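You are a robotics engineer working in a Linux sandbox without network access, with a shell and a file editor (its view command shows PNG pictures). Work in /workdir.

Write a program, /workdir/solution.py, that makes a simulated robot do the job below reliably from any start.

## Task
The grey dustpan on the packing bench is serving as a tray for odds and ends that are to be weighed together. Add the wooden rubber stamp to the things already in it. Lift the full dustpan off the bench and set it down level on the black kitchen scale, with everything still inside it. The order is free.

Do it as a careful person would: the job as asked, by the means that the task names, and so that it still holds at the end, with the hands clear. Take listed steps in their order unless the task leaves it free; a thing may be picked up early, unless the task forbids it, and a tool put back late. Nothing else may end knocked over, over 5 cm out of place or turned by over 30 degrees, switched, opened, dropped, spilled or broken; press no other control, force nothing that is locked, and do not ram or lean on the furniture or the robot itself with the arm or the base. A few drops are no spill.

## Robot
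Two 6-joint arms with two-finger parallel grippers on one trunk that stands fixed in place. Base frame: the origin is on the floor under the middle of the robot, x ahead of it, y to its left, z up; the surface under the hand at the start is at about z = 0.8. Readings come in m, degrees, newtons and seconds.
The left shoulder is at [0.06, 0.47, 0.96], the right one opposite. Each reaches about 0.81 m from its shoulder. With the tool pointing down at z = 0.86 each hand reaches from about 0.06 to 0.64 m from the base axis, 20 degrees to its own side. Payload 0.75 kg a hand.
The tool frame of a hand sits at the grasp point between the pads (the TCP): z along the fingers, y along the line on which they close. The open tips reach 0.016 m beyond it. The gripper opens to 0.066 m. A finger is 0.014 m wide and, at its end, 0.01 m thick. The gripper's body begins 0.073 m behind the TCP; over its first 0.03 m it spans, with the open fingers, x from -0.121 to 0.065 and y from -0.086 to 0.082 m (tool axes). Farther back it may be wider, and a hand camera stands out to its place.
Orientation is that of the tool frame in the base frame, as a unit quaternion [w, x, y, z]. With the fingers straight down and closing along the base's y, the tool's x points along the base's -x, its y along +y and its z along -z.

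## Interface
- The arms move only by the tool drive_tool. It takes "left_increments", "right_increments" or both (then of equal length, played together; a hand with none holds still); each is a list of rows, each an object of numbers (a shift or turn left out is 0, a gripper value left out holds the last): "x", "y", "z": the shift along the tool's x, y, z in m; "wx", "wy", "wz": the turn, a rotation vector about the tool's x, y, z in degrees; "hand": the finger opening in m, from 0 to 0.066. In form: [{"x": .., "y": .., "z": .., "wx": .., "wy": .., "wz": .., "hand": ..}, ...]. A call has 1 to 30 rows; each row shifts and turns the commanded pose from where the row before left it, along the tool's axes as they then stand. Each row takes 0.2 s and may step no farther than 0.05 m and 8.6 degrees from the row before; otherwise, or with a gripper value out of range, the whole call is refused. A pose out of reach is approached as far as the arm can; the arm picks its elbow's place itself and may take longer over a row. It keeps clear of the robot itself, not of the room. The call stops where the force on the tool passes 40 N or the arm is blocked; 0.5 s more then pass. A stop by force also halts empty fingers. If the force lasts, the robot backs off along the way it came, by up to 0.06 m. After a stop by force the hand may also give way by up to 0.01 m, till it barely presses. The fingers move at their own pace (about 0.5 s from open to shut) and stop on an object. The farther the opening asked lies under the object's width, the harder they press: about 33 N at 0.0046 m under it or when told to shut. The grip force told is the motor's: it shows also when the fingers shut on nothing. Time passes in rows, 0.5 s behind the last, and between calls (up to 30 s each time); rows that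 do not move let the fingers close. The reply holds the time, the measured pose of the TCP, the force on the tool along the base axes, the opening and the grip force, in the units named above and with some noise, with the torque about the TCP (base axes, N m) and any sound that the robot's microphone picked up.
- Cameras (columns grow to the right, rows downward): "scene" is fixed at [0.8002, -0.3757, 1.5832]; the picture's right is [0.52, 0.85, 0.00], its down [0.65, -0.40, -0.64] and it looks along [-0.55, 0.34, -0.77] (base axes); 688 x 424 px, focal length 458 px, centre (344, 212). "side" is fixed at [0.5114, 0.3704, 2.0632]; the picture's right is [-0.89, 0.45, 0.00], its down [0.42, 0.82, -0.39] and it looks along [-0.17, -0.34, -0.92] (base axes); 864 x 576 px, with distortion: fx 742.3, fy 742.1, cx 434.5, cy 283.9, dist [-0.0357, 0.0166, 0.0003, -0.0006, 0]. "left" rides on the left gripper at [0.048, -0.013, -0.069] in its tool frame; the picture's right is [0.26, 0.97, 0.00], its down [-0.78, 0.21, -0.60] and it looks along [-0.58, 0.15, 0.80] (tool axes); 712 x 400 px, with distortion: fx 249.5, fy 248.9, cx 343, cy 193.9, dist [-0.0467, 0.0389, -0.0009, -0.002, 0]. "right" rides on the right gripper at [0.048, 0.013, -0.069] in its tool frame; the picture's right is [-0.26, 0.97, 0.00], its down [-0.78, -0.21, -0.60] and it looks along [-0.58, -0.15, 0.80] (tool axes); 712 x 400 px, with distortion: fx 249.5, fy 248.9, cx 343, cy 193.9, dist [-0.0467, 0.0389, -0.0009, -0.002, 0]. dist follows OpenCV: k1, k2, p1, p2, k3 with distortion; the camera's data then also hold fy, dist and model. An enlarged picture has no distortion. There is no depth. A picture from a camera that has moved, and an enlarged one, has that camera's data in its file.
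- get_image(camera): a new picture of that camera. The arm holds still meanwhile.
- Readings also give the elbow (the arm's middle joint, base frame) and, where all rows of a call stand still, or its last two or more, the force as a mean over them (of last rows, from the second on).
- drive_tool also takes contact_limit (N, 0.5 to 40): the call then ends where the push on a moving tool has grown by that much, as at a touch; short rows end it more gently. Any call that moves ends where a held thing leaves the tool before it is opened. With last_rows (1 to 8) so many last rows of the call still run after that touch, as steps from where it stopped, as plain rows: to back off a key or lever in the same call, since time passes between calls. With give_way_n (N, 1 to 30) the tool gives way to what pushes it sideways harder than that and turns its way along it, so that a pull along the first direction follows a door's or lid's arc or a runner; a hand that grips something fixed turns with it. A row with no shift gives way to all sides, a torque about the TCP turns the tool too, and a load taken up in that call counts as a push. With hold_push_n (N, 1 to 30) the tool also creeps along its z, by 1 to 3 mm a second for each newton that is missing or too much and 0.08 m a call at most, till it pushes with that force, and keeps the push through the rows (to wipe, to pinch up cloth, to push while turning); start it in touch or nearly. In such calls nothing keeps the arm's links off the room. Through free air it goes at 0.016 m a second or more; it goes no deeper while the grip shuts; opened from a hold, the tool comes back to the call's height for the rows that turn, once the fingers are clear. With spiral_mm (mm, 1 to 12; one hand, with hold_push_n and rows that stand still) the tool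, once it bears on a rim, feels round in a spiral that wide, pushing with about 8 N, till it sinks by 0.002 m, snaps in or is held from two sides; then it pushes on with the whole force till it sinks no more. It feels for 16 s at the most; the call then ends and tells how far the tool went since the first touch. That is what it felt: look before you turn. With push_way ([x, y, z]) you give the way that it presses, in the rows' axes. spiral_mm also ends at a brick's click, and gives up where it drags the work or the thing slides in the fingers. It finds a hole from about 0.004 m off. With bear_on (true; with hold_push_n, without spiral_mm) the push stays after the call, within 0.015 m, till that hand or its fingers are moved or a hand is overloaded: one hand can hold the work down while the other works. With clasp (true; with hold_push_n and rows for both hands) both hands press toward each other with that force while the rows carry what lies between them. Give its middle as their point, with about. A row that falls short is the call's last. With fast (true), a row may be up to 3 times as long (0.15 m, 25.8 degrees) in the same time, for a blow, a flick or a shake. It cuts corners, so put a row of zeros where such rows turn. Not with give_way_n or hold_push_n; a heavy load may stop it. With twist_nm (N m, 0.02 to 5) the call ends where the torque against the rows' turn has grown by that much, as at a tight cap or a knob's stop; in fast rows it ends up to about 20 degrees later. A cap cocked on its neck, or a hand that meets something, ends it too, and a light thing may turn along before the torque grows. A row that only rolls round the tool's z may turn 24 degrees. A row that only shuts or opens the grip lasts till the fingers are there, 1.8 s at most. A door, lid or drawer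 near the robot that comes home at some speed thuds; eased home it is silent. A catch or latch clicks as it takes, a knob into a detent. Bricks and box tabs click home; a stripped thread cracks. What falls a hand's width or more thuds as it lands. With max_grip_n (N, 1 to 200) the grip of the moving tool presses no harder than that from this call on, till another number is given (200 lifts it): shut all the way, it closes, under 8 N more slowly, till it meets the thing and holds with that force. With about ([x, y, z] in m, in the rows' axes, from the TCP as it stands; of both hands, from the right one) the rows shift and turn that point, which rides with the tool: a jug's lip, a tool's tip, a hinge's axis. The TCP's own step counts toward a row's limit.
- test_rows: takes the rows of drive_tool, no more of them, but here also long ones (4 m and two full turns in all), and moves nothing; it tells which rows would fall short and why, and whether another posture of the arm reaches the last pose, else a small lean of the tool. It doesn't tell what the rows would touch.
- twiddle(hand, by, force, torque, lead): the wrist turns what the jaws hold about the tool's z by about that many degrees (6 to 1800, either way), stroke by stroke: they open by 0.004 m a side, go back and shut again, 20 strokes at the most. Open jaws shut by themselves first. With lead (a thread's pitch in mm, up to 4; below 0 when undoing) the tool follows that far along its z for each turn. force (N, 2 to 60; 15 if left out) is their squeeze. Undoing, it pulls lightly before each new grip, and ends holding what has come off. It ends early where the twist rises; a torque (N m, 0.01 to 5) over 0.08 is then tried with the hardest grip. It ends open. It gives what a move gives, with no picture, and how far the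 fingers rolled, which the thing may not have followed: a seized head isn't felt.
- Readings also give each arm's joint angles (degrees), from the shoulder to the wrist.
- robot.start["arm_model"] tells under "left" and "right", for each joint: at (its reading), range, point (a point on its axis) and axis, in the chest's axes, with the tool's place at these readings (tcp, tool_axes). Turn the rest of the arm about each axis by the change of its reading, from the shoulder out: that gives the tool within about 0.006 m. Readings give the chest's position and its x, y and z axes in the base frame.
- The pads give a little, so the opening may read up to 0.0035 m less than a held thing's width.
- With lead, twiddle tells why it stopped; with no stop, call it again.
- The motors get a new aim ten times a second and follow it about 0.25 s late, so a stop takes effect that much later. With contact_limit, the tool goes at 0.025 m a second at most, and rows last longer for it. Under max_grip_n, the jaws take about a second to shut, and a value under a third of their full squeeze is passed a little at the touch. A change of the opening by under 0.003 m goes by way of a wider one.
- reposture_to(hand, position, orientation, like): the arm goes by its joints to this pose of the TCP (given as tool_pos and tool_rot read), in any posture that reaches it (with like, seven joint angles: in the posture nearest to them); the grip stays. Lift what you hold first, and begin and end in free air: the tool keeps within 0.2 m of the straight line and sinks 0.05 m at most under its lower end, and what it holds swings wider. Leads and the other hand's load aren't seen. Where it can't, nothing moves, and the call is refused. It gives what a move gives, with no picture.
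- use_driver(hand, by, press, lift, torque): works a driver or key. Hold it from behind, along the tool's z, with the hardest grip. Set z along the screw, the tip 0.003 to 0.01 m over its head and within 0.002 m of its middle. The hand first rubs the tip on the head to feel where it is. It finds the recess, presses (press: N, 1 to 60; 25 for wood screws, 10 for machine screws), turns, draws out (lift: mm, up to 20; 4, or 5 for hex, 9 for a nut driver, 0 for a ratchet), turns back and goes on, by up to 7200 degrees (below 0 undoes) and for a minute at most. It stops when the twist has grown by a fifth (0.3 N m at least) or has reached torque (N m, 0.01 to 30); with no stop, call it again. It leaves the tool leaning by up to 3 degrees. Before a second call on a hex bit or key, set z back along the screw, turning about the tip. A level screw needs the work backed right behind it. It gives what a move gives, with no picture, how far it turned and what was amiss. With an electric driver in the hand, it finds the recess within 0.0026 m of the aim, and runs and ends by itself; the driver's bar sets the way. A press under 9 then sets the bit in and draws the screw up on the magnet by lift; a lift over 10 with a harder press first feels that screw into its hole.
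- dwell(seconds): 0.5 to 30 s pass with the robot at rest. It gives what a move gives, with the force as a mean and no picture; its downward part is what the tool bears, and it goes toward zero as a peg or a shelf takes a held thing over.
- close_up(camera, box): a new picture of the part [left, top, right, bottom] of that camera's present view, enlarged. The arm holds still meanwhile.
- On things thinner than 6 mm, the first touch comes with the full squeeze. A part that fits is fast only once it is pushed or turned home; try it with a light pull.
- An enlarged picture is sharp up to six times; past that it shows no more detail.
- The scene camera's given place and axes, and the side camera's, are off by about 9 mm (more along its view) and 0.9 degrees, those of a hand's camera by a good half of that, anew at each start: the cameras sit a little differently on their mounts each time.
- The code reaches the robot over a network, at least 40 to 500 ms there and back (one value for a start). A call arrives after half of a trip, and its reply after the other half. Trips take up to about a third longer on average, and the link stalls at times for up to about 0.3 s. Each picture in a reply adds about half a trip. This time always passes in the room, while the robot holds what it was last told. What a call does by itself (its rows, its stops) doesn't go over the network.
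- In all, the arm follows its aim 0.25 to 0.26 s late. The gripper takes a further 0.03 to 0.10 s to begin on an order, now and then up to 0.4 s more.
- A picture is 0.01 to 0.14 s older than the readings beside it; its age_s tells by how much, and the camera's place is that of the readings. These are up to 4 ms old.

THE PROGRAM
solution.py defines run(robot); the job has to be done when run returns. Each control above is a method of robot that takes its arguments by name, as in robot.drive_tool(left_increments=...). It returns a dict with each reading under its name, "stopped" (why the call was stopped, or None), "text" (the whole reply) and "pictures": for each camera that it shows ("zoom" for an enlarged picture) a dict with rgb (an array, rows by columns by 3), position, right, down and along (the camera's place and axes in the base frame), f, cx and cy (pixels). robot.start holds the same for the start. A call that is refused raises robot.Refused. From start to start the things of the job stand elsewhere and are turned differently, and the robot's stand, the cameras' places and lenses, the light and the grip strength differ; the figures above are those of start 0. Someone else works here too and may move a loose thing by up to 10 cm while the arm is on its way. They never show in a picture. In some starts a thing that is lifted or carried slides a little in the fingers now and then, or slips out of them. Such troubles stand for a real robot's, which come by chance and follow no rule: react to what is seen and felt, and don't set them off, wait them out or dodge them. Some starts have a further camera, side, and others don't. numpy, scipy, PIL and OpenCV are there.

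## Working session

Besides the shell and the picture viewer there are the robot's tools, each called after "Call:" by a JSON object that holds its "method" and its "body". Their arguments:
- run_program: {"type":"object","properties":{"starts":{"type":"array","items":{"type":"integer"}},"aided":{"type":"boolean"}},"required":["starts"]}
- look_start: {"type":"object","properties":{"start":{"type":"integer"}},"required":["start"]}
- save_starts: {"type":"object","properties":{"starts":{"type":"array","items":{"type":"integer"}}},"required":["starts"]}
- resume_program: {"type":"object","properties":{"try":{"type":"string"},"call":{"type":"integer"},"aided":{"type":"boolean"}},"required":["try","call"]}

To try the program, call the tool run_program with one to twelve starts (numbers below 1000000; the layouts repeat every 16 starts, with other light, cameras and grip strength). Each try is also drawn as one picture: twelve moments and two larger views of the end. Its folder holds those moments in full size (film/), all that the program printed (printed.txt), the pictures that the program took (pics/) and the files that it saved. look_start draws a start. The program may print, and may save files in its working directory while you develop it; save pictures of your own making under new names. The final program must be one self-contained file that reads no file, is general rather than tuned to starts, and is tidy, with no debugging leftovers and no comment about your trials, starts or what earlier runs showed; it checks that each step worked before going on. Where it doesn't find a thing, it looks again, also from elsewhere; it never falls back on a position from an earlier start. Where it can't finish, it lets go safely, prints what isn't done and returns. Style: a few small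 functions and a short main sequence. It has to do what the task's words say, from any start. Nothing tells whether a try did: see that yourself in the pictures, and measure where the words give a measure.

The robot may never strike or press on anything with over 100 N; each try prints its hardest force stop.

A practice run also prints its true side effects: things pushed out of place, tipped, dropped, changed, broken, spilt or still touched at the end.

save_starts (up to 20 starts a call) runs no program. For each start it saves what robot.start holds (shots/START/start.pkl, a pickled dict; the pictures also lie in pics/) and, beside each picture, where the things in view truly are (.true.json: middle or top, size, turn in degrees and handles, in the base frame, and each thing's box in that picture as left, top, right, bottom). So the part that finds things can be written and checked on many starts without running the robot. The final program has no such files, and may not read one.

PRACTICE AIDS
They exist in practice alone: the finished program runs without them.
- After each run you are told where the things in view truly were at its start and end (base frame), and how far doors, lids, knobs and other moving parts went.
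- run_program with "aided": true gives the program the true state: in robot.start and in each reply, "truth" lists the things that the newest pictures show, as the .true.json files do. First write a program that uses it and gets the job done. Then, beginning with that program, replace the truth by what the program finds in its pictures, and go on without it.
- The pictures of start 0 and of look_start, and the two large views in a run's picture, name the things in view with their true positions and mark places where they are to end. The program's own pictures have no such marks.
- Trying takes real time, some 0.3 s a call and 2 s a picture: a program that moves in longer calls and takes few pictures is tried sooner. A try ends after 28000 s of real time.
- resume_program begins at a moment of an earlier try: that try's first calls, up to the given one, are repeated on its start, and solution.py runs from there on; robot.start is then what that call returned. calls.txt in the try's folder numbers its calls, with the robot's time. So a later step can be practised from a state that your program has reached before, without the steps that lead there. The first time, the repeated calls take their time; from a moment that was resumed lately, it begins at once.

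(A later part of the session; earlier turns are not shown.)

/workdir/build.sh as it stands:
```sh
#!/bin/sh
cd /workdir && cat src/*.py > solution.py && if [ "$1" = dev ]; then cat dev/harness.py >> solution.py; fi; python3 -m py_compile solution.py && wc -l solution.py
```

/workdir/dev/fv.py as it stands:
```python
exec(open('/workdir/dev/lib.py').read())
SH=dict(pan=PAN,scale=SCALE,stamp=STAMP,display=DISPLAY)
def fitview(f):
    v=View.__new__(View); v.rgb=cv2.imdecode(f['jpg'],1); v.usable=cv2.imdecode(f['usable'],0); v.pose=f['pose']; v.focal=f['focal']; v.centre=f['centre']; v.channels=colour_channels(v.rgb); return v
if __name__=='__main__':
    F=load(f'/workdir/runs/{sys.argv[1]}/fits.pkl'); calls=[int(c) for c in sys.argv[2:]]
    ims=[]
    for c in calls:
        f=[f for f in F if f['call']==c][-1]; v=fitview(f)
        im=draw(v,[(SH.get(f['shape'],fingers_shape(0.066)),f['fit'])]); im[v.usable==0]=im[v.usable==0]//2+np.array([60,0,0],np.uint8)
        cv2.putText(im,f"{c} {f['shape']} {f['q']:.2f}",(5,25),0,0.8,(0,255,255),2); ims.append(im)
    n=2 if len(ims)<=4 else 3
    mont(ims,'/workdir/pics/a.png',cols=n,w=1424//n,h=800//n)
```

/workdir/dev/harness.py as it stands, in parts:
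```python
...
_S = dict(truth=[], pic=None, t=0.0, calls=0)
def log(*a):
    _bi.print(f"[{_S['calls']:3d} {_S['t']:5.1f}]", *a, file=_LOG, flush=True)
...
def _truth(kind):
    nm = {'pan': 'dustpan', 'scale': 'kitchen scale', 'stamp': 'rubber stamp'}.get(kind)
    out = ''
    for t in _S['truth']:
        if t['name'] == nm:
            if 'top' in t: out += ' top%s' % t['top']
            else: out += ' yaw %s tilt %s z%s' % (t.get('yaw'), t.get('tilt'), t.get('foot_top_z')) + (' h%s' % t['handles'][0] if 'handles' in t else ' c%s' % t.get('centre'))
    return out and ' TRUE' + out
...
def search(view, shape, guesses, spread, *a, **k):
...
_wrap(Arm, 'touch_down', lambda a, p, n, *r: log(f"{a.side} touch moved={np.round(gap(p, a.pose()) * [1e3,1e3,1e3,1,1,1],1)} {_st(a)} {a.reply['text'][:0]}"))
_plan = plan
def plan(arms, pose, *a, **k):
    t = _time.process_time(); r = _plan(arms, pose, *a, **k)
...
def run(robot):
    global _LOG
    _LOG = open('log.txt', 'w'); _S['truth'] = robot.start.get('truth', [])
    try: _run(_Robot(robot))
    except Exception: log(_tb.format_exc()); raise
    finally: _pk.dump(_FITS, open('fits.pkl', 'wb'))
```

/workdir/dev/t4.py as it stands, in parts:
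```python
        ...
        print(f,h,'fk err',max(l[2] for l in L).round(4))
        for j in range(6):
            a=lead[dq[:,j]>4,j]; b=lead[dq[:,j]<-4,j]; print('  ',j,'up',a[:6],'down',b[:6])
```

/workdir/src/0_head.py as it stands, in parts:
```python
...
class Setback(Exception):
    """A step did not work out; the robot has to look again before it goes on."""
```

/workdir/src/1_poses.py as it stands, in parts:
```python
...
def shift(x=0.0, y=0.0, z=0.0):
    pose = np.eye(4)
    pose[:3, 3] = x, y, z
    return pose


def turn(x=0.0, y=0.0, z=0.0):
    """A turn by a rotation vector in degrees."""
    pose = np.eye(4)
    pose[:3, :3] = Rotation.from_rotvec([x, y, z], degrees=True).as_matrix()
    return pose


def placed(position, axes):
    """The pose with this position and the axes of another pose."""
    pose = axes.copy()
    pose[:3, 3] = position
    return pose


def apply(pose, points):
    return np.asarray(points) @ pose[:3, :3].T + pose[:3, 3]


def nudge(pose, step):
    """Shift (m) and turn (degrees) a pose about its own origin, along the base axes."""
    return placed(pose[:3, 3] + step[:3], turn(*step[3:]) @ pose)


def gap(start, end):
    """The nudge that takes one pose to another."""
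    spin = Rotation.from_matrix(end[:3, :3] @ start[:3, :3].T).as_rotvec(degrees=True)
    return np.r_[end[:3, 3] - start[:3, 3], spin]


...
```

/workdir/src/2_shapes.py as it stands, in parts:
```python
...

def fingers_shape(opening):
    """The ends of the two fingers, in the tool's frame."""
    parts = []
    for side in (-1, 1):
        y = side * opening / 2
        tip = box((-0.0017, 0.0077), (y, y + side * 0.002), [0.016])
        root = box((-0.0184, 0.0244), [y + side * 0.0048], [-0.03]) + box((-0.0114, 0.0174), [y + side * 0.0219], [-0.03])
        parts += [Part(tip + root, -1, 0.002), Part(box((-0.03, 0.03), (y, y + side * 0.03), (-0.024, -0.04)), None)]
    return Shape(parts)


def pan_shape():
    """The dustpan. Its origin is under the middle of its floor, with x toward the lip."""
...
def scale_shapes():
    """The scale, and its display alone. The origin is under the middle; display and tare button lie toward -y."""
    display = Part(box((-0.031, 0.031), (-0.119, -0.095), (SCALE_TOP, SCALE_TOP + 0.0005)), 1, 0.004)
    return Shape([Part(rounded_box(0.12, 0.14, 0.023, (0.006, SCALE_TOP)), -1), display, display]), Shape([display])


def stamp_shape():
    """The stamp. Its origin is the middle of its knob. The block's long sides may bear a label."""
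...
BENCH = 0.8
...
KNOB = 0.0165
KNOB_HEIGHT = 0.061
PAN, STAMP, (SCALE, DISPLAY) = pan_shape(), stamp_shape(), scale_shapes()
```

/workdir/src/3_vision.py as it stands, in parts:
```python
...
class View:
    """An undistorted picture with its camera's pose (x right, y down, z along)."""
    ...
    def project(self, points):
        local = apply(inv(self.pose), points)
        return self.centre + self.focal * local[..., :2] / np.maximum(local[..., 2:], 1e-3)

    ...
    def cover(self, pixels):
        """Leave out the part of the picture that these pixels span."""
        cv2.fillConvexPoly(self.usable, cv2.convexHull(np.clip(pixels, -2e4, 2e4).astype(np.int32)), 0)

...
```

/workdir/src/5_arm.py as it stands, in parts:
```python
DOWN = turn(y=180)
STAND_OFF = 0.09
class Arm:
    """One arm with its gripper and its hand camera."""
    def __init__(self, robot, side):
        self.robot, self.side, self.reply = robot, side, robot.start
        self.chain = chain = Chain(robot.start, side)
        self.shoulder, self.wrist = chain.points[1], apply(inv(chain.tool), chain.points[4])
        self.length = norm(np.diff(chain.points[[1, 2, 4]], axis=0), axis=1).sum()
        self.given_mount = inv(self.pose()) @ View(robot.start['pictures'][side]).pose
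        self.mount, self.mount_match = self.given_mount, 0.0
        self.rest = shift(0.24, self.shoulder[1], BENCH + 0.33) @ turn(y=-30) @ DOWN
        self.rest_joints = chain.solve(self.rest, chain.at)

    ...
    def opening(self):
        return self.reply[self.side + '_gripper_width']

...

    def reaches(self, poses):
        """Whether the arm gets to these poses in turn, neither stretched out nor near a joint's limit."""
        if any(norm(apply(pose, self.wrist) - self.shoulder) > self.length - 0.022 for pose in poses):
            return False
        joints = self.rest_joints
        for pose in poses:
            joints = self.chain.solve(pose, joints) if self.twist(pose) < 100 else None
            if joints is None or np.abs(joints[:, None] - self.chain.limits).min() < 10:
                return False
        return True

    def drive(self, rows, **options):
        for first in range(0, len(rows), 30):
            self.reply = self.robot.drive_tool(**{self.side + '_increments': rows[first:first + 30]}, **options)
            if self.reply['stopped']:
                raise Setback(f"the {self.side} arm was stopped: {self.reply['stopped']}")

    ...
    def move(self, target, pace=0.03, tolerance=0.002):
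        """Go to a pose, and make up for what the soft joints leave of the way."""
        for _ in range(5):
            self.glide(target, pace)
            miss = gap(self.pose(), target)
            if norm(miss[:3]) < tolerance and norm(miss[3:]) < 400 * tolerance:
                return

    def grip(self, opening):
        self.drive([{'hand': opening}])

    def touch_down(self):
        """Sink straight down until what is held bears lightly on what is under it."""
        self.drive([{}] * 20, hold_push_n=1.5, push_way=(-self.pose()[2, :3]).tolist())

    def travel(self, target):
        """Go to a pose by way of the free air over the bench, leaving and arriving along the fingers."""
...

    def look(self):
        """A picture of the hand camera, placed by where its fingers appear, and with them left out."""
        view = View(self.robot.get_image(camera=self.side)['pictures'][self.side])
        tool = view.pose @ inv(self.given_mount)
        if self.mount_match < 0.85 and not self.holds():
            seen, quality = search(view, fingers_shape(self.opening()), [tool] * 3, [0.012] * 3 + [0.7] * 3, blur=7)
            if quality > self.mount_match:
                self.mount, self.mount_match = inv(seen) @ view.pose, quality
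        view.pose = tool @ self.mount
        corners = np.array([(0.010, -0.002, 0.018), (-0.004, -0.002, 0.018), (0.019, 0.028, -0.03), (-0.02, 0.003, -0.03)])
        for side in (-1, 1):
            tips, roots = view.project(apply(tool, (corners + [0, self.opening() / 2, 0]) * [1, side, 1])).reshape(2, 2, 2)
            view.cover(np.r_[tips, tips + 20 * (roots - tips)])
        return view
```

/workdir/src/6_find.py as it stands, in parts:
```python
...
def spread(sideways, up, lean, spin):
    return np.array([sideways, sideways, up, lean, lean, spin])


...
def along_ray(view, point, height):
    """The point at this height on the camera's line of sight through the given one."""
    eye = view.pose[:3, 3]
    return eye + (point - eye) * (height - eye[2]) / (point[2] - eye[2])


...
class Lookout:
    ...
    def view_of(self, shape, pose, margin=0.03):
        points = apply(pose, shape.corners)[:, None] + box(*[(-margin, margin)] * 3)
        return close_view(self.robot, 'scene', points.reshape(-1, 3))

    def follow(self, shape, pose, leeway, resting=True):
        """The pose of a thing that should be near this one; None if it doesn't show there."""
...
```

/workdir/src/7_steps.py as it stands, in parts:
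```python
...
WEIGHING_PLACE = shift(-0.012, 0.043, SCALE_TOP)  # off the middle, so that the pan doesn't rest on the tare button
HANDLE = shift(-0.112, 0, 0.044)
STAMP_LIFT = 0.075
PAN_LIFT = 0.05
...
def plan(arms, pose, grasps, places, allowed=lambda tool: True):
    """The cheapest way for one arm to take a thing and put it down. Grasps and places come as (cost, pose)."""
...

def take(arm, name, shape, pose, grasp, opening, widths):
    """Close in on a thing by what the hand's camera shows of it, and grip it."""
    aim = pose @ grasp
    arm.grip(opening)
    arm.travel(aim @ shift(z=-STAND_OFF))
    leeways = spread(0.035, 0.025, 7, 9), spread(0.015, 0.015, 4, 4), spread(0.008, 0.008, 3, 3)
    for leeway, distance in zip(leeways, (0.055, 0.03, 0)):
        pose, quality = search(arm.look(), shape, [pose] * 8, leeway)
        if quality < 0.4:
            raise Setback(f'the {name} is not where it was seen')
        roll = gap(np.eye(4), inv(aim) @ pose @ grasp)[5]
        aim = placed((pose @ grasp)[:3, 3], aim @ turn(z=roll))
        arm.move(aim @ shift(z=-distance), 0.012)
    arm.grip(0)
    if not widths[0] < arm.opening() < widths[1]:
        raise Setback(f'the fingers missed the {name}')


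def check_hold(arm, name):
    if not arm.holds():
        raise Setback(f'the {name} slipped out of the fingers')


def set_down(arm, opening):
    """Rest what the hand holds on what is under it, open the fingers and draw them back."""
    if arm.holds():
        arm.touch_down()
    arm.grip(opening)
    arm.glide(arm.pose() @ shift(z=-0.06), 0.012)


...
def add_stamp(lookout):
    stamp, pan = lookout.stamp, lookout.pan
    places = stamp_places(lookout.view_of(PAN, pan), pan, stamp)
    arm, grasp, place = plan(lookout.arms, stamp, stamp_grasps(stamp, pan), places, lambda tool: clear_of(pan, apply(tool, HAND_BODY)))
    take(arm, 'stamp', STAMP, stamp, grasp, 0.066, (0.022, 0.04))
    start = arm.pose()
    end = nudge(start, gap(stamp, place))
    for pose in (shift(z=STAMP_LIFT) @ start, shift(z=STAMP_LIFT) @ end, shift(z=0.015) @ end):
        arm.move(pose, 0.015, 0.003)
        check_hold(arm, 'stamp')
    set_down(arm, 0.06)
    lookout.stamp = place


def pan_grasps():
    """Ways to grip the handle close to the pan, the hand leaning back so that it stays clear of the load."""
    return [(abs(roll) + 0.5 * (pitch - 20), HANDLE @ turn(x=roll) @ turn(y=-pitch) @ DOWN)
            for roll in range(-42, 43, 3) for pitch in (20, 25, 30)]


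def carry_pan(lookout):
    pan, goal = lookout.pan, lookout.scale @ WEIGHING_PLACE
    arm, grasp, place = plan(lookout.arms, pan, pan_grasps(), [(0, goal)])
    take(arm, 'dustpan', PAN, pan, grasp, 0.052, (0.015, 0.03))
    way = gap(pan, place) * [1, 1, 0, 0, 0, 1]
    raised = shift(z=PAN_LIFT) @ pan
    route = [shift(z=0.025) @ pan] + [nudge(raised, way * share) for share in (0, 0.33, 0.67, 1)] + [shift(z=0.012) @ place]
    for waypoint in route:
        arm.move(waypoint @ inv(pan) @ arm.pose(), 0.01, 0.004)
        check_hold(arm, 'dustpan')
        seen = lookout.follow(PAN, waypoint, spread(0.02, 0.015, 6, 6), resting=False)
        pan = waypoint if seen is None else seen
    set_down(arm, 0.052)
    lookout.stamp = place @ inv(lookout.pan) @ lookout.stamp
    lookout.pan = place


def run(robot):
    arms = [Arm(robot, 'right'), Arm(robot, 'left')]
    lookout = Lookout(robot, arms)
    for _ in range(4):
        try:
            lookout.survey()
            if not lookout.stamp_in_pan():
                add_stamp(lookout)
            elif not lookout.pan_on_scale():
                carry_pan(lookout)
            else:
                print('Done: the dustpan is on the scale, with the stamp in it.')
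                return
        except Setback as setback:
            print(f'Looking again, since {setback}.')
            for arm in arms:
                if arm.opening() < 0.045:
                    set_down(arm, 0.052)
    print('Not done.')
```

View /workdir/pics/a.png

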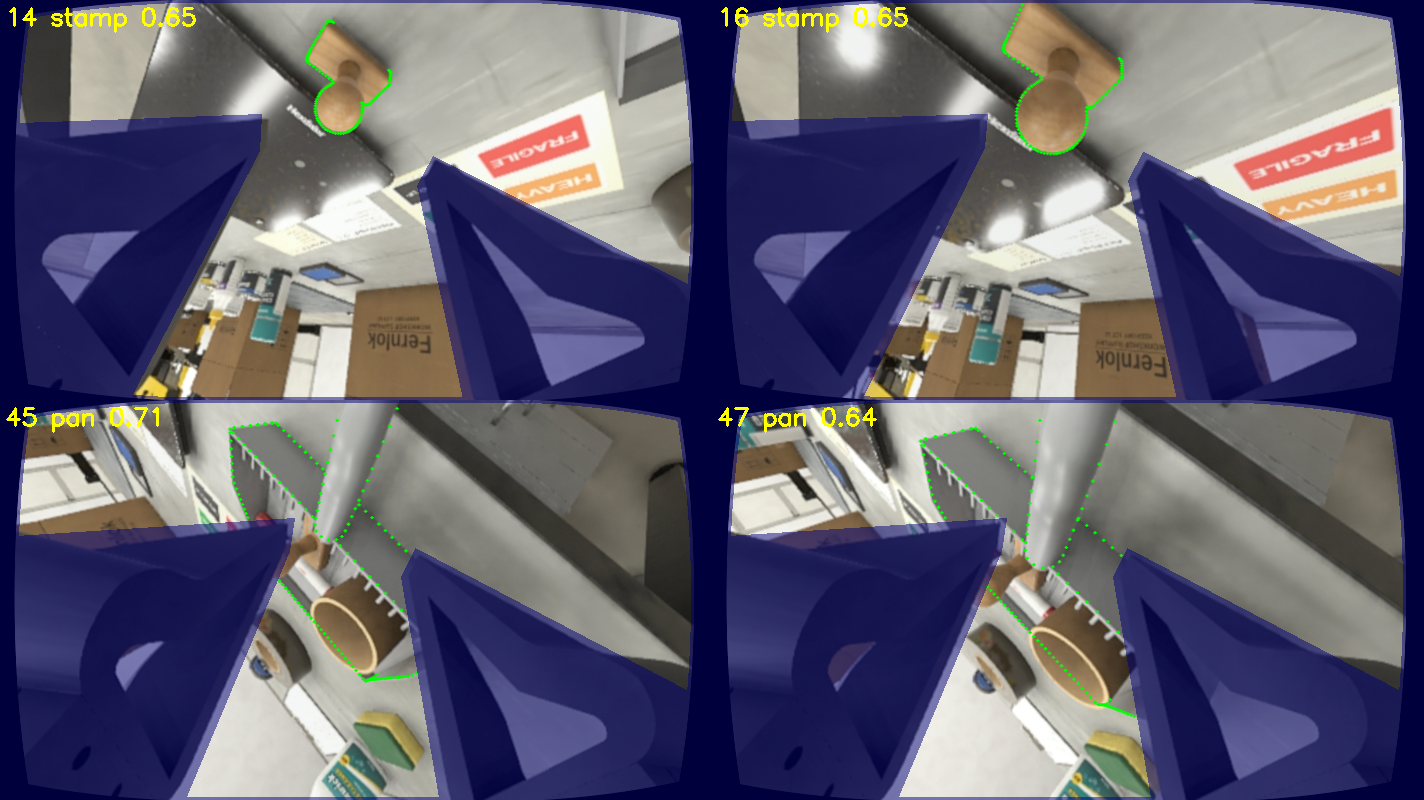

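```bash
cd /workdir && python3 - <<'E'
p='src/5_arm.py'; s=open(p).read()
a=s.index("        self.given_mount ="); b=s.index("        self.rest =")
s=s[:a]+'''        self.brightest = robot.start['pictures'][side]['rgb']
        self.mount = inv(self.pose()) @ View(robot.start['pictures'][side]).pose
'''+s[b:]
a=s.index("    def look(self):")
s=s[:a]+'''    def look(self):
        """A picture of the wide open hand's camera, placed by where the fingers appear, and with them left out.
        The black fingers show best in the brightest of all such pictures so far."""
        picture = self.robot.get_image(camera=self.side)['pictures'][self.side]
        self.brightest = np.maximum(self.brightest, picture['rgb'])
        view = View(picture)
        tool = view.pose @ inv(self.mount)
        seen, quality = search(View({**picture, 'rgb': self.brightest}), FINGERS, [tool] * 6, spread(0.012, 0.012, 0.7, 0.7), blur=7)
        if quality > 0.6:
            view.pose = tool @ inv(seen) @ view.pose
        corners = np.array([(0.010, 0.031, 0.018), (-0.004, 0.031, 0.018), (0.019, 0.061, -0.03), (-0.02, 0.036, -0.03)])
        for side in (-1, 1):
            tips, roots = view.project(apply(tool, corners * [1, side, 1])).reshape(2, 2, 2)
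            view.cover(np.r_[tips, tips + 20 * (roots - tips)])
        return view


'''
s=s.replace("self.drive([{}] * 20, hold_push_n=1.5,","self.drive([{}] * 20, hold_push_n=4,")
open(p,'w').write(s)
p='src/2_shapes.py'; s=open(p).read()
s=s.replace('''def fingers_shape(opening):
    """The ends of the two fingers, in the tool's frame."""''','''def fingers_shape():
    """The ends of the two wide open fingers, in the tool's frame."""''').replace("y = side * opening / 2","y = side * WIDE_OPEN / 2")
s=s.replace("KNOB_HEIGHT = 0.061\n","KNOB_HEIGHT = 0.061\nWIDE_OPEN = 0.066\n").replace("PAN, STAMP, (SCALE, DISPLAY) = pan_shape(), stamp_shape(), scale_shapes()","FINGERS, PAN, STAMP, (SCALE, DISPLAY) = fingers_shape(), pan_shape(), stamp_shape(), scale_shapes()")
open(p,'w').write(s)
p='src/7_steps.py'; s=open(p).read()
a=s.index("def take("); b=s.index("def check_hold")
s=s[:a]+'''def take(arm, name, shape, pose, grasp, widths):
    """Close in on a thing by what the hand's camera shows of it, and grip it."""
    aim = pose @ grasp
    arm.grip(WIDE_OPEN)
    arm.look()
    arm.travel(aim @ shift(z=-STAND_OFF))
    leeways = spread(0.035, 0.025, 7, 9), spread(0.015, 0.015, 4, 4), spread(0.008, 0.008, 3, 3)
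    for leeway, distance in zip(leeways, (0.055, 0.03, 0)):
        pose, quality = search(arm.look(), shape, [pose] * 8, leeway)
        if quality < 0.4:
            raise Setback(f'the {name} is not where it was seen')
        wanted = pose @ grasp
        aim = wanted if arm.reaches([wanted], 0.008) else placed(wanted[:3, 3], aim)
        arm.move(aim @ shift(z=-distance), 0.012)
    arm.grip(0)
    if not widths[0] < arm.opening() < widths[1]:
        raise Setback(f'the fingers missed the {name}')


'''+s[b:]
s=s.replace("take(arm, 'stamp', STAMP, stamp, grasp, 0.066, (0.022, 0.04))","take(arm, 'stamp', STAMP, stamp, grasp, (0.022, 0.04))")
s=s.replace("def set_down(arm, opening):","def set_down(arm):").replace("    arm.grip(opening)\n    arm.glide","    arm.grip(WIDE_OPEN)\n    arm.glide").replace("set_down(arm, 0.06)","set_down(arm)").replace("set_down(arm, 0.052)","set_down(arm)")
a=s.index("def pan_grasps"); b=s.index("def run(")
s=s[:a]+'''def carry_pan(lookout):
    """Carry the pan onto the scale, or beside it for the other arm if no arm reaches all the way."""
    pan = lookout.pan
    grasps = [(abs(pitch - 15), HANDLE @ turn(y=-pitch) @ DOWN) for pitch in (5, 10, 15, 20, 25)]
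    arm, grasp, place = plan(lookout.arms, pan, grasps, [(0, lookout.scale @ WEIGHING_PLACE), (100, lookout.scale @ BESIDE_SCALE)])
    take(arm, 'dustpan', PAN, pan, grasp, (0.016, 0.028))
    way = gap(pan, place) * [1, 1, 0, 0, 0, 1]
    legs = int(norm(way[:2]) / 0.13) + 1
    raised = shift(z=BENCH + PAN_LIFT - pan[2, 3]) @ pan
    route = [shift(z=0.02) @ pan] + [nudge(raised, way * leg / legs) for leg in range(legs + 1)] + [shift(z=0.015) @ place]
    view = lookout.view_of(PAN, pan)
    depth_error = search(view, PAN, [pan] * 6, spread(0.02, 0.015, 3, 3))[0][2, 3] - pan[2, 3]
    for waypoint in route:
        arm.move(waypoint @ inv(pan) @ arm.pose(), 0.01, 0.004)
        check_hold(arm, 'dustpan')
        seen = lookout.follow(PAN, waypoint, spread(0.02, 0.015, 6, 6), resting=False)
        pan = waypoint if seen is None else placed(along_ray(view, seen[:3, 3], seen[2, 3] - depth_error), seen)
    set_down(arm)
    lookout.stamp = place @ inv(lookout.pan) @ lookout.stamp
    lookout.pan = place


'''+s[b:]
s=s.replace("HANDLE = shift","BESIDE_SCALE = shift(-0.005, 0.29)\nHANDLE = shift").replace("range(4):","range(6):")
open(p,'w').write(s)
p='src/5_arm.py'; s=open(p).read()
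s=s.replace("def reaches(self, poses):","def reaches(self, poses, margin=0.022):").replace("self.length - 0.022","self.length - margin")
open(p,'w').write(s)
p='dev/harness.py'; s=open(p).read()
s=s.replace("_plan = plan\n",'''_CMD = {}
_JL = []
_drive = Arm.drive
def _dr(self, rows, **k):
    c = _CMD.setdefault(self.side, self.pose())
    q0 = np.array(self.reply[self.side + '_joint angles'])[self.chain.used]; t0 = self.reply['clock']
    for r in rows: c = c @ shift(r.get('x', 0), r.get('y', 0), r.get('z', 0)) @ turn(r.get('wx', 0), r.get('wy', 0), r.get('wz', 0))
    _CMD[self.side] = c
    try: _drive(self, rows, **k)
    finally:
        q = np.array(self.reply[self.side + '_joint angles'])[self.chain.used]
        _JL.append(dict(side=self.side, call=_S['calls'], cmd=c, pose=self.pose(), q=q, q0=q0, t0=t0, t=self.reply['clock'], n=len(rows), k=k, F=self.reply[self.side + '_force'], text=self.reply['text'], w=self.opening()))
    if 'hold_push_n' in k and _S['truth']:
        self.robot.get_image(camera='scene'); log('   after touch', _truth('stamp' if self.opening() > 0.026 else 'pan'))
Arm.drive = _dr
_glide = Arm.glide
def _gl(self, target, *a, **k):
    _glide(self, target, *a, **k); _JL[-1]['target'] = target
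Arm.glide = _gl
_plan = plan
''').replace("_pk.dump(_FITS, open('fits.pkl', 'wb'))","_pk.dump(_FITS, open('fits.pkl', 'wb')); _pk.dump((_JL, {k: v for k, v in robot.start.items() if k != 'pictures'}), open('moves.pkl', 'wb'))")
open(p,'w').write(s)
E
sed -i 's/fingers_shape(0.066)/FINGERS/' dev/fv.py; ./build.sh dev
```

```text
868 solution.py
```

Call:
{"method": "run_program", "body": {"starts": [4,11,10], "aided": true}}

```text
start 4: the program ran to its end; ended at 329 s after 189 calls; force stops 0; side effects: marker was pushed out of place; picture: runs/007_start4/film.png
truly, at the start (base frame, m): rubber stamp middle [0.442, 0.011, 0.839], turned -22.0 degrees; dustpan top [0.45, 0.187, 0.805], turned 0.0 degrees; dustpan middle [0.412, 0.187, 0.832], turned 0.0 degrees; kitchen scale pan top [0.425, -0.232, 0.824], turned 0.0 degrees; empty tape core middle [0.45, 0.248, 0.828], turned -90.0 degrees; kitchen scale middle [0.425, -0.25, 0.812], turned 0.0 degrees; marker pen middle [0.475, 0.137, 0.813], turned -90.0 degrees; kitchen scale tare button middle [0.503, -0.356, 0.825], slid to -0.0 (shut 0.0, open 0.002); this way up label middle [0.598, -0.103, 0.801], turned -90.0 degrees; fragile label middle [0.598, 0.003, 0.801], turned -90.0 degrees; packing slip middle [0.61, -0.262, 0.8]; label backing sheet middle [0.635, -0.05, 0.8], turned -90.0 degrees; sponge middle [0.62, 0.39, 0.816]; checked label middle [0.671, -0.103, 0.801], turned -90.0 degrees; heavy label middle [0.671, 0.003, 0.801], turned -90.0 degrees
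truly, at the end (base frame, m): rubber stamp middle [0.405, -0.275, 0.867], turned -100.0 degrees; dustpan top [0.412, -0.241, 0.829], turned -2.0 degrees; dustpan middle [0.374, -0.239, 0.856], turned -2.0 degrees; kitchen scale pan top [0.426, -0.268, 0.824], turned -3.0 degrees; kitchen scale tare button middle [0.498, -0.396, 0.825], slid to -0.0 (shut 0.0, open 0.002); kitchen scale middle [0.425, -0.286, 0.812], turned -3.0 degrees; empty tape core middle [0.419, -0.182, 0.852], turned -94.0 degrees
truly, parts that move: kitchen scale tare button slides from 0 (shut) to 2 (open) mm: -0 at the start, -0 to -0 on the way, -0 at the end; top desk pedestal drawer slides from 0 (shut) to 455 (open) mm: 0 at the start, 0 to 0 on the way, 0 at the end
Looking again, since the left arm was stopped: stopped in row 2 (left hand): the held thing left the tool; the commanded pose is now the measured one.
Done: the dustpan is on the scale, with the stamp in it.

start 11: the program ran to its end; ended at 230 s after 118 calls; force stops 0; side effects: marker was pushed out of place; picture: runs/007_start11/film.png
truly, at the start (base frame, m): rubber stamp middle [0.368, -0.072, 0.839], turned 10.0 degrees; dustpan top [0.4, 0.187, 0.805], turned 0.0 degrees; dustpan middle [0.362, 0.187, 0.832], turned 0.0 degrees; kitchen scale pan top [0.375, -0.232, 0.824], turned 0.0 degrees; empty tape core middle [0.4, 0.248, 0.828], turned -90.0 degrees; marker pen middle [0.425, 0.137, 0.813], turned -90.0 degrees; kitchen scale middle [0.375, -0.25, 0.812], turned 0.0 degrees; this way up label middle [0.548, -0.103, 0.801], turned -90.0 degrees; fragile label middle [0.548, 0.003, 0.801], turned -90.0 degrees; label backing sheet middle [0.585, -0.05, 0.8], turned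 -90.0 degrees; kitchen scale tare button middle [0.453, -0.356, 0.825], slid to -0.0 (shut 0.0, open 0.002); sponge middle [0.57, 0.39, 0.816]; packing slip middle [0.56, -0.262, 0.8]; checked label middle [0.621, -0.103, 0.801], turned -90.0 degrees; heavy label middle [0.621, 0.003, 0.801], turned -90.0 degrees; spare tape roll middle [0.705, 0.16, 0.824], turned -90.0 degrees
truly, at the end (base frame, m): rubber stamp middle [0.336, -0.235, 0.866], turned 11.0 degrees; dustpan top [0.363, -0.202, 0.829], turned 0.0 degrees; dustpan middle [0.325, -0.202, 0.856], turned 0.0 degrees; kitchen scale pan top [0.376, -0.247, 0.824], turned -2.0 degrees; kitchen scale tare button middle [0.449, -0.374, 0.825], slid to -0.0 (shut 0.0, open 0.002); kitchen scale middle [0.376, -0.265, 0.812], turned -2.0 degrees
truly, parts that move: kitchen scale tare button slides from 0 (shut) to 2 (open) mm: -0 at the start, -0 to -0 on the way, -0 at the end; top desk pedestal drawer slides from 0 (shut) to 455 (open) mm: 0 at the start, 0 to 0 on the way, 0 at the end
Done: the dustpan is on the scale, with the stamp in it.

start 10: the program ran to its end; ended at 264 s after 154 calls; force stops 0; side effects: marker was pushed out of place; picture: runs/007_start10/film.png
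truly, at the start (base frame, m): rubber stamp middle [0.472, -0.15, 0.839], turned 140.0 degrees; dustpan top [0.4, 0.087, 0.805], turned 0.0 degrees; dustpan middle [0.362, 0.087, 0.832], turned 0.0 degrees; kitchen scale pan top [0.375, -0.332, 0.824], turned 0.0 degrees; kitchen scale middle [0.375, -0.35, 0.812], turned 0.0 degrees; empty tape core middle [0.4, 0.147, 0.828], turned -90.0 degrees; kitchen scale tare button middle [0.453, -0.456, 0.825], slid to -0.0 (shut 0.0, open 0.002); marker pen middle [0.425, 0.037, 0.813], turned -90.0 degrees; packing slip middle [0.56, -0.362, 0.8]; this way up label middle [0.548, -0.203, 0.801], turned -90.0 degrees; label backing sheet middle [0.585, -0.15, 0.8], turned -90.0 degrees; checked label middle [0.621, -0.203, 0.801], turned -90.0 degrees; packing slip middle [0.56, -0.525, 0.8]; fragile label middle [0.548, -0.097, 0.801], turned -90.0 degrees; heavy label middle [0.621, -0.097, 0.801], turned -90.0 degrees; sponge middle [0.57, 0.29, 0.816]
truly, at the end (base frame, m): rubber stamp middle [0.357, -0.372, 0.867], turned 93.0 degrees; dustpan top [0.375, -0.306, 0.829], turned -3.0 degrees; dustpan middle [0.337, -0.304, 0.856], turned -3.0 degrees; kitchen scale pan top [0.375, -0.333, 0.824], turned 0.0 degrees; kitchen scale middle [0.375, -0.351, 0.812], turned 0.0 degrees; kitchen scale tare button middle [0.452, -0.458, 0.825], slid to -0.0 (shut 0.0, open 0.002); empty tape core middle [0.383, -0.245, 0.852], turned -95.0 degrees
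truly, parts that move: kitchen scale tare button slides from 0 (shut) to 2 (open) mm: -0 at the start, -0 to -0 on the way, -0 at the end; top desk pedestal drawer slides from 0 (shut) to 455 (open) mm: 0 at the start, 0 to 0 on the way, 0 at the end
Looking again, since the left arm was stopped: stopped in row 8 (left hand): the held thing left the tool; the commanded pose is now the measured one.
Looking again, since no arm reaches both the thing and its place.
Looking again, since no arm reaches both the thing and its place.
Not done.
```

```bash
cd /workdir && sed -n '/plan.*place (.* 800 /,$p' runs/007_start11/log.txt | grep -v "fit other" | cut -c1-210 | head -52
```

```text
[ 41  91.8] plan left tool (286 186 844 | 0.1 -15.0 0.9) -> (265 51 844 | 0.0 -15.0 0.1) place (377 51 800 | 0.0 0.0 0.1) 0.0s
[ 42  97.0] left grip 0.066 moved=[0.5 0.1 0.5 0.  0.  0. ] w=0.0659 g=0.1 F=[-5.2, -1.2, -2.8]
[ 46 104.7] left move (263 185 931 | 0.1 -15.0 0.9) n=2 miss=[-0.   0.6 -1.9  0.1  0.1  0.1] w=0.0659 g=0.1 F=[-0.4, -1.6, 5.5]
[ 47 104.7]   fit pan left q=0.72 (411 181 807 | 1.9 -3.2 -2.2) d[13 -6  7  2 -3 -3] 1.1s TRUE top[0.4, 0.187, 0.805] yaw 0.0 tilt 0 z[0.8, 0.864] h[0.243, 0.187, 0.849]
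[ 49 109.5] left move (279 183 897 | 1.6 -18.2 -2.4) n=2 miss=[ 0.7 -0.2 -0.2  0.2 -0.1 -0.2] w=0.0659 g=0.0 F=[-1.4, -1.9, 7.2]
[ 50 109.5]   fit pan left q=0.62 (408 179 808 | 3.0 -3.0 -2.9) d[-2 -2  1  1  0 -1] 1.0s TRUE top[0.4, 0.187, 0.805] yaw 0.0 tilt 0 z[0.8, 0.864] h[0.243, 0.187, 0.849]
[ 51 113.5] left move (285 181 875 | 2.6 -18.0 -3.2) n=1 miss=[-0.5  0.8 -1.4 -0.   0.   0.2] w=0.0659 g=0.1 F=[-2.3, 1.0, 5.2]
[ 52 113.5]   fit pan left q=0.60 (406 177 806 | 1.7 -2.7 -2.9) d[-2 -2 -2 -1  0  0] 1.0s TRUE top[0.4, 0.187, 0.805] yaw 0.0 tilt 0 z[0.8, 0.864] h[0.243, 0.187, 0.849]
[ 54 118.4] left move (292 182 845 | 1.3 -17.7 -3.1) n=2 miss=[ 0.8  0.1 -0.3 -0.2 -0.1  0.1] w=0.0659 g=0.1 F=[0.2, -3.4, 5.2]
[ 55 119.8] left grip 0 moved=[-0.2  0.2 -0.4  0.2  0.1 -0.3] w=0.0221 g=31.0 F=[-1.1, 0.6, 5.3]
[ 56 119.8]   fit pan scene q=0.72 (391 185 782 | -0.5 1.8 0.6) d[ -7  -2 -18   0   2   0] 1.1s TRUE top[0.4, 0.189, 0.805] yaw 0.0 tilt 0 z[0.8, 0.864] h[0.243, 0.189, 0.849]
[ 59 124.8] left move (293 182 864 | 1.3 -17.7 -3.3) n=3 miss=[-0.4  0.9 -0.3  0.1  0.3  0. ] w=0.0220 g=31.2 F=[-1.0, -2.5, -12.3]
[ 60 124.8]   fit pan scene q=0.73 (386 187 794 | 0.0 6.2 1.3) d[-12   0 -26   0   6   0] 1.2s TRUE top[0.395, 0.19, 0.816] yaw 1.0 tilt 5 z[0.8, 0.892] h[0.243, 0.189, 0.873]
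[ 62 128.9] left move (292 180 890 | 1.5 -23.6 -3.7) n=2 miss=[-0.3 -0.6  0.9 -0.1 -0.4  0. ] w=0.0220 g=31.5 F=[7.2, -12.4, -7.5]
[ 63 128.9]   fit pan scene q=0.71 (380 185 812 | 0.8 6.7 1.7) d[-18  -3 -38   1   7   1] 1.0s TRUE top[0.388, 0.188, 0.833] yaw 0.0 tilt 9 z[0.805, 0.926] h[0.241, 0.187, 0.901]
[ 65 133.7] left move (285 113 900 | 0.7 -30.7 -4.7) n=2 miss=[ 0.2 -0.7  0.8  0.1 -0.2  0.1] w=0.0220 g=31.2 F=[-2.2, 12.2, -3.1]
[ 66 133.7]   fit pan scene q=0.72 (376 117 820 | 1.1 8.9 -0.3) d[-12  -3 -30   1   9  -1] 1.1s TRUE top[0.384, 0.121, 0.842] yaw -1.0 tilt 8 z[0.817, 0.93] h[0.235, 0.123, 0.906]
[ 67 137.6] left move (270 42 897 | 0.2 -39.9 -3.9) n=1 miss=[ 0.4  1.5 -1.4  0.1  0.5 -0.5] w=0.0220 g=31.4 F=[-1.8, 14.8, -1.2]
[ 68 137.6]   fit pan scene q=0.76 (371 52 830 | 2.1 3.8 -0.7) d[ -5   1 -20   2   4  -1] 1.3s TRUE top[0.375, 0.053, 0.843] yaw -1.0 tilt 3 z[0.828, 0.916] h[0.221, 0.055, 0.896]
[ 70 142.4] left move (265 36 856 | -1.5 -43.2 -2.9) n=2 miss=[ 0.2 -0.8 -0.1  0.3 -0.6 -0.6] w=0.0217 g=31.1 F=[-1.2, 2.9, 3.0]
[ 71 142.4]   fit pan scene q=0.78 (367 43 786 | 0.2 2.3 0.0) d[-10  -8 -29   0   2   0] 1.6s TRUE top[0.373, 0.047, 0.807] yaw 0.0 tilt 1 z[0.8, 0.869] h[0.217, 0.049, 0.853]
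[ 73 149.2]    after touch  TRUE top[0.374, 0.047, 0.805] yaw 0.0 tilt 0 z[0.8, 0.864] h[0.217, 0.047, 0.849]
[ 73 149.2] left touch moved=[-0.5 -1.1 -4.1 -0.3  0.2  0.2] w=0.0217 g=30.7 F=[-2.0, 3.1, 9.7] 
[ 74 151.0] left grip 0.066 moved=[-0.5 -0.8 -1.9 -0.5  0.2  0. ] w=0.0661 g=0.1 F=[-0.1, -1.6, 5.2]
[ 78 160.2] left move (240 470 1130 | 0.0 -30.0 0.0) n=2 miss=[-1.2  0.5 -1.4 -0.2  0.6 -0.2] w=0.0661 g=0.1 F=[-8.2, 3.8, -8.8]
[ 79 160.2]   fit pan scene q=0.83 (367 42 784 | 0.2 1.3 0.2) d[-10  -8 -16   0   1   0] 0.9s TRUE top[0.374, 0.047, 0.805] yaw 0.0 tilt 0 z[0.8, 0.864] h[0.217, 0.047, 0.849]
[ 80 160.2]   fit scale scene q=0.65 (376 -248 787 | 0.5 0.0 0.3) d[ -6  -9 -13   1   0   0] 0.9s TRUE yaw 0.0 tilt 0 z[0.8, 0.824] c[0.375, -0.25, 0.812]
[ 81 160.2]   fit stamp scene q=0.73 (331 -0 830 | 1.8 -1.7 11.3) d[-20 -19 -35   2  -2   0] 0.9s TRUE yaw 11.0 tilt 0 z[0.803, 0.882] h[0.346, 0.013, 0.864]
[ 81 160.2] plan right tool (262 48 844 | 0.0 -15.0 0.2) -> (257 -196 868 | 0.0 -15.0 0.3) place (369 -196 824 | 0.0 0.0 0.3) 0.0s
[ 82 165.2] right grip 0.066 moved=[-1.6 -1.1 -0.2  0.1 -0.6 -0.4] w=0.0658 g=0.2 F=[0.5, 0.2, 0.2]
[ 86 175.0] right move (239 48 931 | 0.0 -15.0 0.2) n=2 miss=[ 0.6 -0.2 -3.3 -0.4  0.2  0.1] w=0.0658 g=0.0 F=[1.6, 9.4, 6.3]
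[ 87 175.0]   fit pan right q=0.75 (369 20 789 | -1.5 3.8 -3.4) d[ -5 -28 -11  -2   4  -4] 1.2s TRUE top[0.374, 0.047, 0.805] yaw 0.0 tilt 0 z[0.8, 0.864] h[0.217, 0.047, 0.849]
[ 88 179.3] right move (250 30 894 | -1.9 -11.2 -3.2) n=1 miss=[-0.6  0.1 -1.  -0.1 -0.2  0.1] w=0.0658 g=0.1 F=[2.6, 10.2, 5.2]
[ 89 179.3]   fit pan right q=0.66 (373 21 791 | -1.6 3.4 -3.7) d[4 1 2 0 0 0] 1.4s TRUE top[0.374, 0.047, 0.805] yaw 0.0 tilt 0 z[0.8, 0.864] h[0.217, 0.047, 0.849]
[ 91 184.4] right move (258 31 871 | -2.1 -11.6 -3.5) n=2 miss=[ 0.5  0.4  0.4  0.3  0.  -0. ] w=0.0658 g=0.1 F=[0.5, 5.3, 5.5]
[ 92 184.4]   fit pan right q=0.64 (374 22 792 | -1.8 3.3 -4.0) d[1 1 1 0 0 0] 1.4s TRUE top[0.374, 0.047, 0.805] yaw 0.0 tilt 0 z[0.8, 0.864] h[0.217, 0.047, 0.849]
[ 93 188.8] right move (265 31 842 | -2.3 -11.7 -3.8) n=1 miss=[-1.2  0.3 -0.7 -0.1 -0.2 -0. ] w=0.0658 g=0.0 F=[0.6, 5.1, 5.3]
[ 94 190.1] right grip 0 moved=[ 0.3 -0.3 -1.1 -0.  -0.1  0. ] w=0.0216 g=31.0 F=[-0.9, -1.5, 6.0]
[ 95 190.1]   fit pan scene q=0.79 (368 41 785 | 0.2 1.5 0.3) d[ -7  -7 -15   0   1   0] 1.0s TRUE top[0.374, 0.045, 0.805] yaw 0.0 tilt 0 z[0.8, 0.864] h[0.217, 0.046, 0.849]
[ 98 195.3] right move (264 31 861 | -2.4 -11.9 -3.8) n=3 miss=[-0.1 -0.7 -1.3 -0.2  0.5 -0.5] w=0.0217 g=30.6 F=[3.0, 12.0, -7.9]
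[ 99 195.3]   fit pan scene q=0.78 (366 39 800 | 0.0 4.6 -1.2) d[ -8 -10 -20   0   5  -1] 0.9s TRUE top[0.371, 0.041, 0.816] yaw -2.0 tilt 4 z[0.8, 0.89] h[0.218, 0.046, 0.87]
[100 198.1] right move (263 32 885 | -2.4 -16.2 -2.9) n=1 miss=[ 1.4  0.7 -0.4  0.4  0.2 -0.4] w=0.0217 g=30.5 F=[5.9, 17.1, -8.2]
[101 198.1]   fit pan scene q=0.73 (364 45 825 | 2.0 6.7 -0.5) d[-10  -4 -25   2   7  -1] 1.0s TRUE top[0.367, 0.046, 0.835] yaw -1.0 tilt 7 z[0.813, 0.92] h[0.217, 0.048, 0.899]
[103 203.9] right move (260 -92 882 | -3.7 -22.8 -2.4) n=2 miss=[ 1.1  0.3  3.8  0.6 -1.   0.8] w=0.0216 g=31.0 F=[4.2, 16.5, -3.1]
[104 203.9]   fit pan scene q=0.74 (358 -76 820 | -1.3 7.1 2.3) d[-14  -2 -30  -1   7   2] 0.9s TRUE top[0.363, -0.073, 0.84] yaw 2.0 tilt 6 z[0.818, 0.923] h[0.212, -0.076, 0.899]
[105 208.6] right move (259 -217 886 | -2.0 -30.8 -4.1) n=1 miss=[-1.8  0.8 -0.1  0.6  0.6 -1.1] w=0.0216 g=30.3 F=[3.9, 14.5, -5.7]
[106 208.6]   fit pan scene q=0.72 (358 -200 830 | 1.4 3.4 -0.1) d[-11  -4 -20   1   3   0] 1.0s TRUE top[0.36, -0.199, 0.848] yaw 0.0 tilt 2 z[0.837, 0.915] h[0.205, -0.198, 0.897]
[108 212.3] right move (260 -223 874 | -2.9 -33.7 -4.6) n=2 miss=[-0.1 -0.4 -0.2  0.  -0.1  0.1] w=0.0216 g=31.2 F=[2.0, 1.6, 2.9]
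[109 212.3]   fit pan scene q=0.73 (359 -207 816 | 0.1 0.6 0.7) d[-10 -12 -23   0   1   0] 1.0s TRUE top[0.362, -0.204, 0.838] yaw 0.0 tilt 1 z[0.831, 0.898] h[0.205, -0.204, 0.882]
[111 218.5]    after touch  TRUE top[0.362, -0.202, 0.829] yaw 0.0 tilt 0 z[0.824, 0.888] h[0.206, -0.203, 0.873]
[111 218.5] right touch moved=[ 1.7  1.5 -8.9  0.3 -0.5  0.1] w=0.0216 g=31.5 F=[-1.3, 1.1, 8.2] 
[112 220.2] right grip 0.066 moved=[-0.4 -0.6 -1.2 -0.1  0.   0.2] w=0.0658 g=0.1 F=[-0.2, 3.3, 4.9]
```

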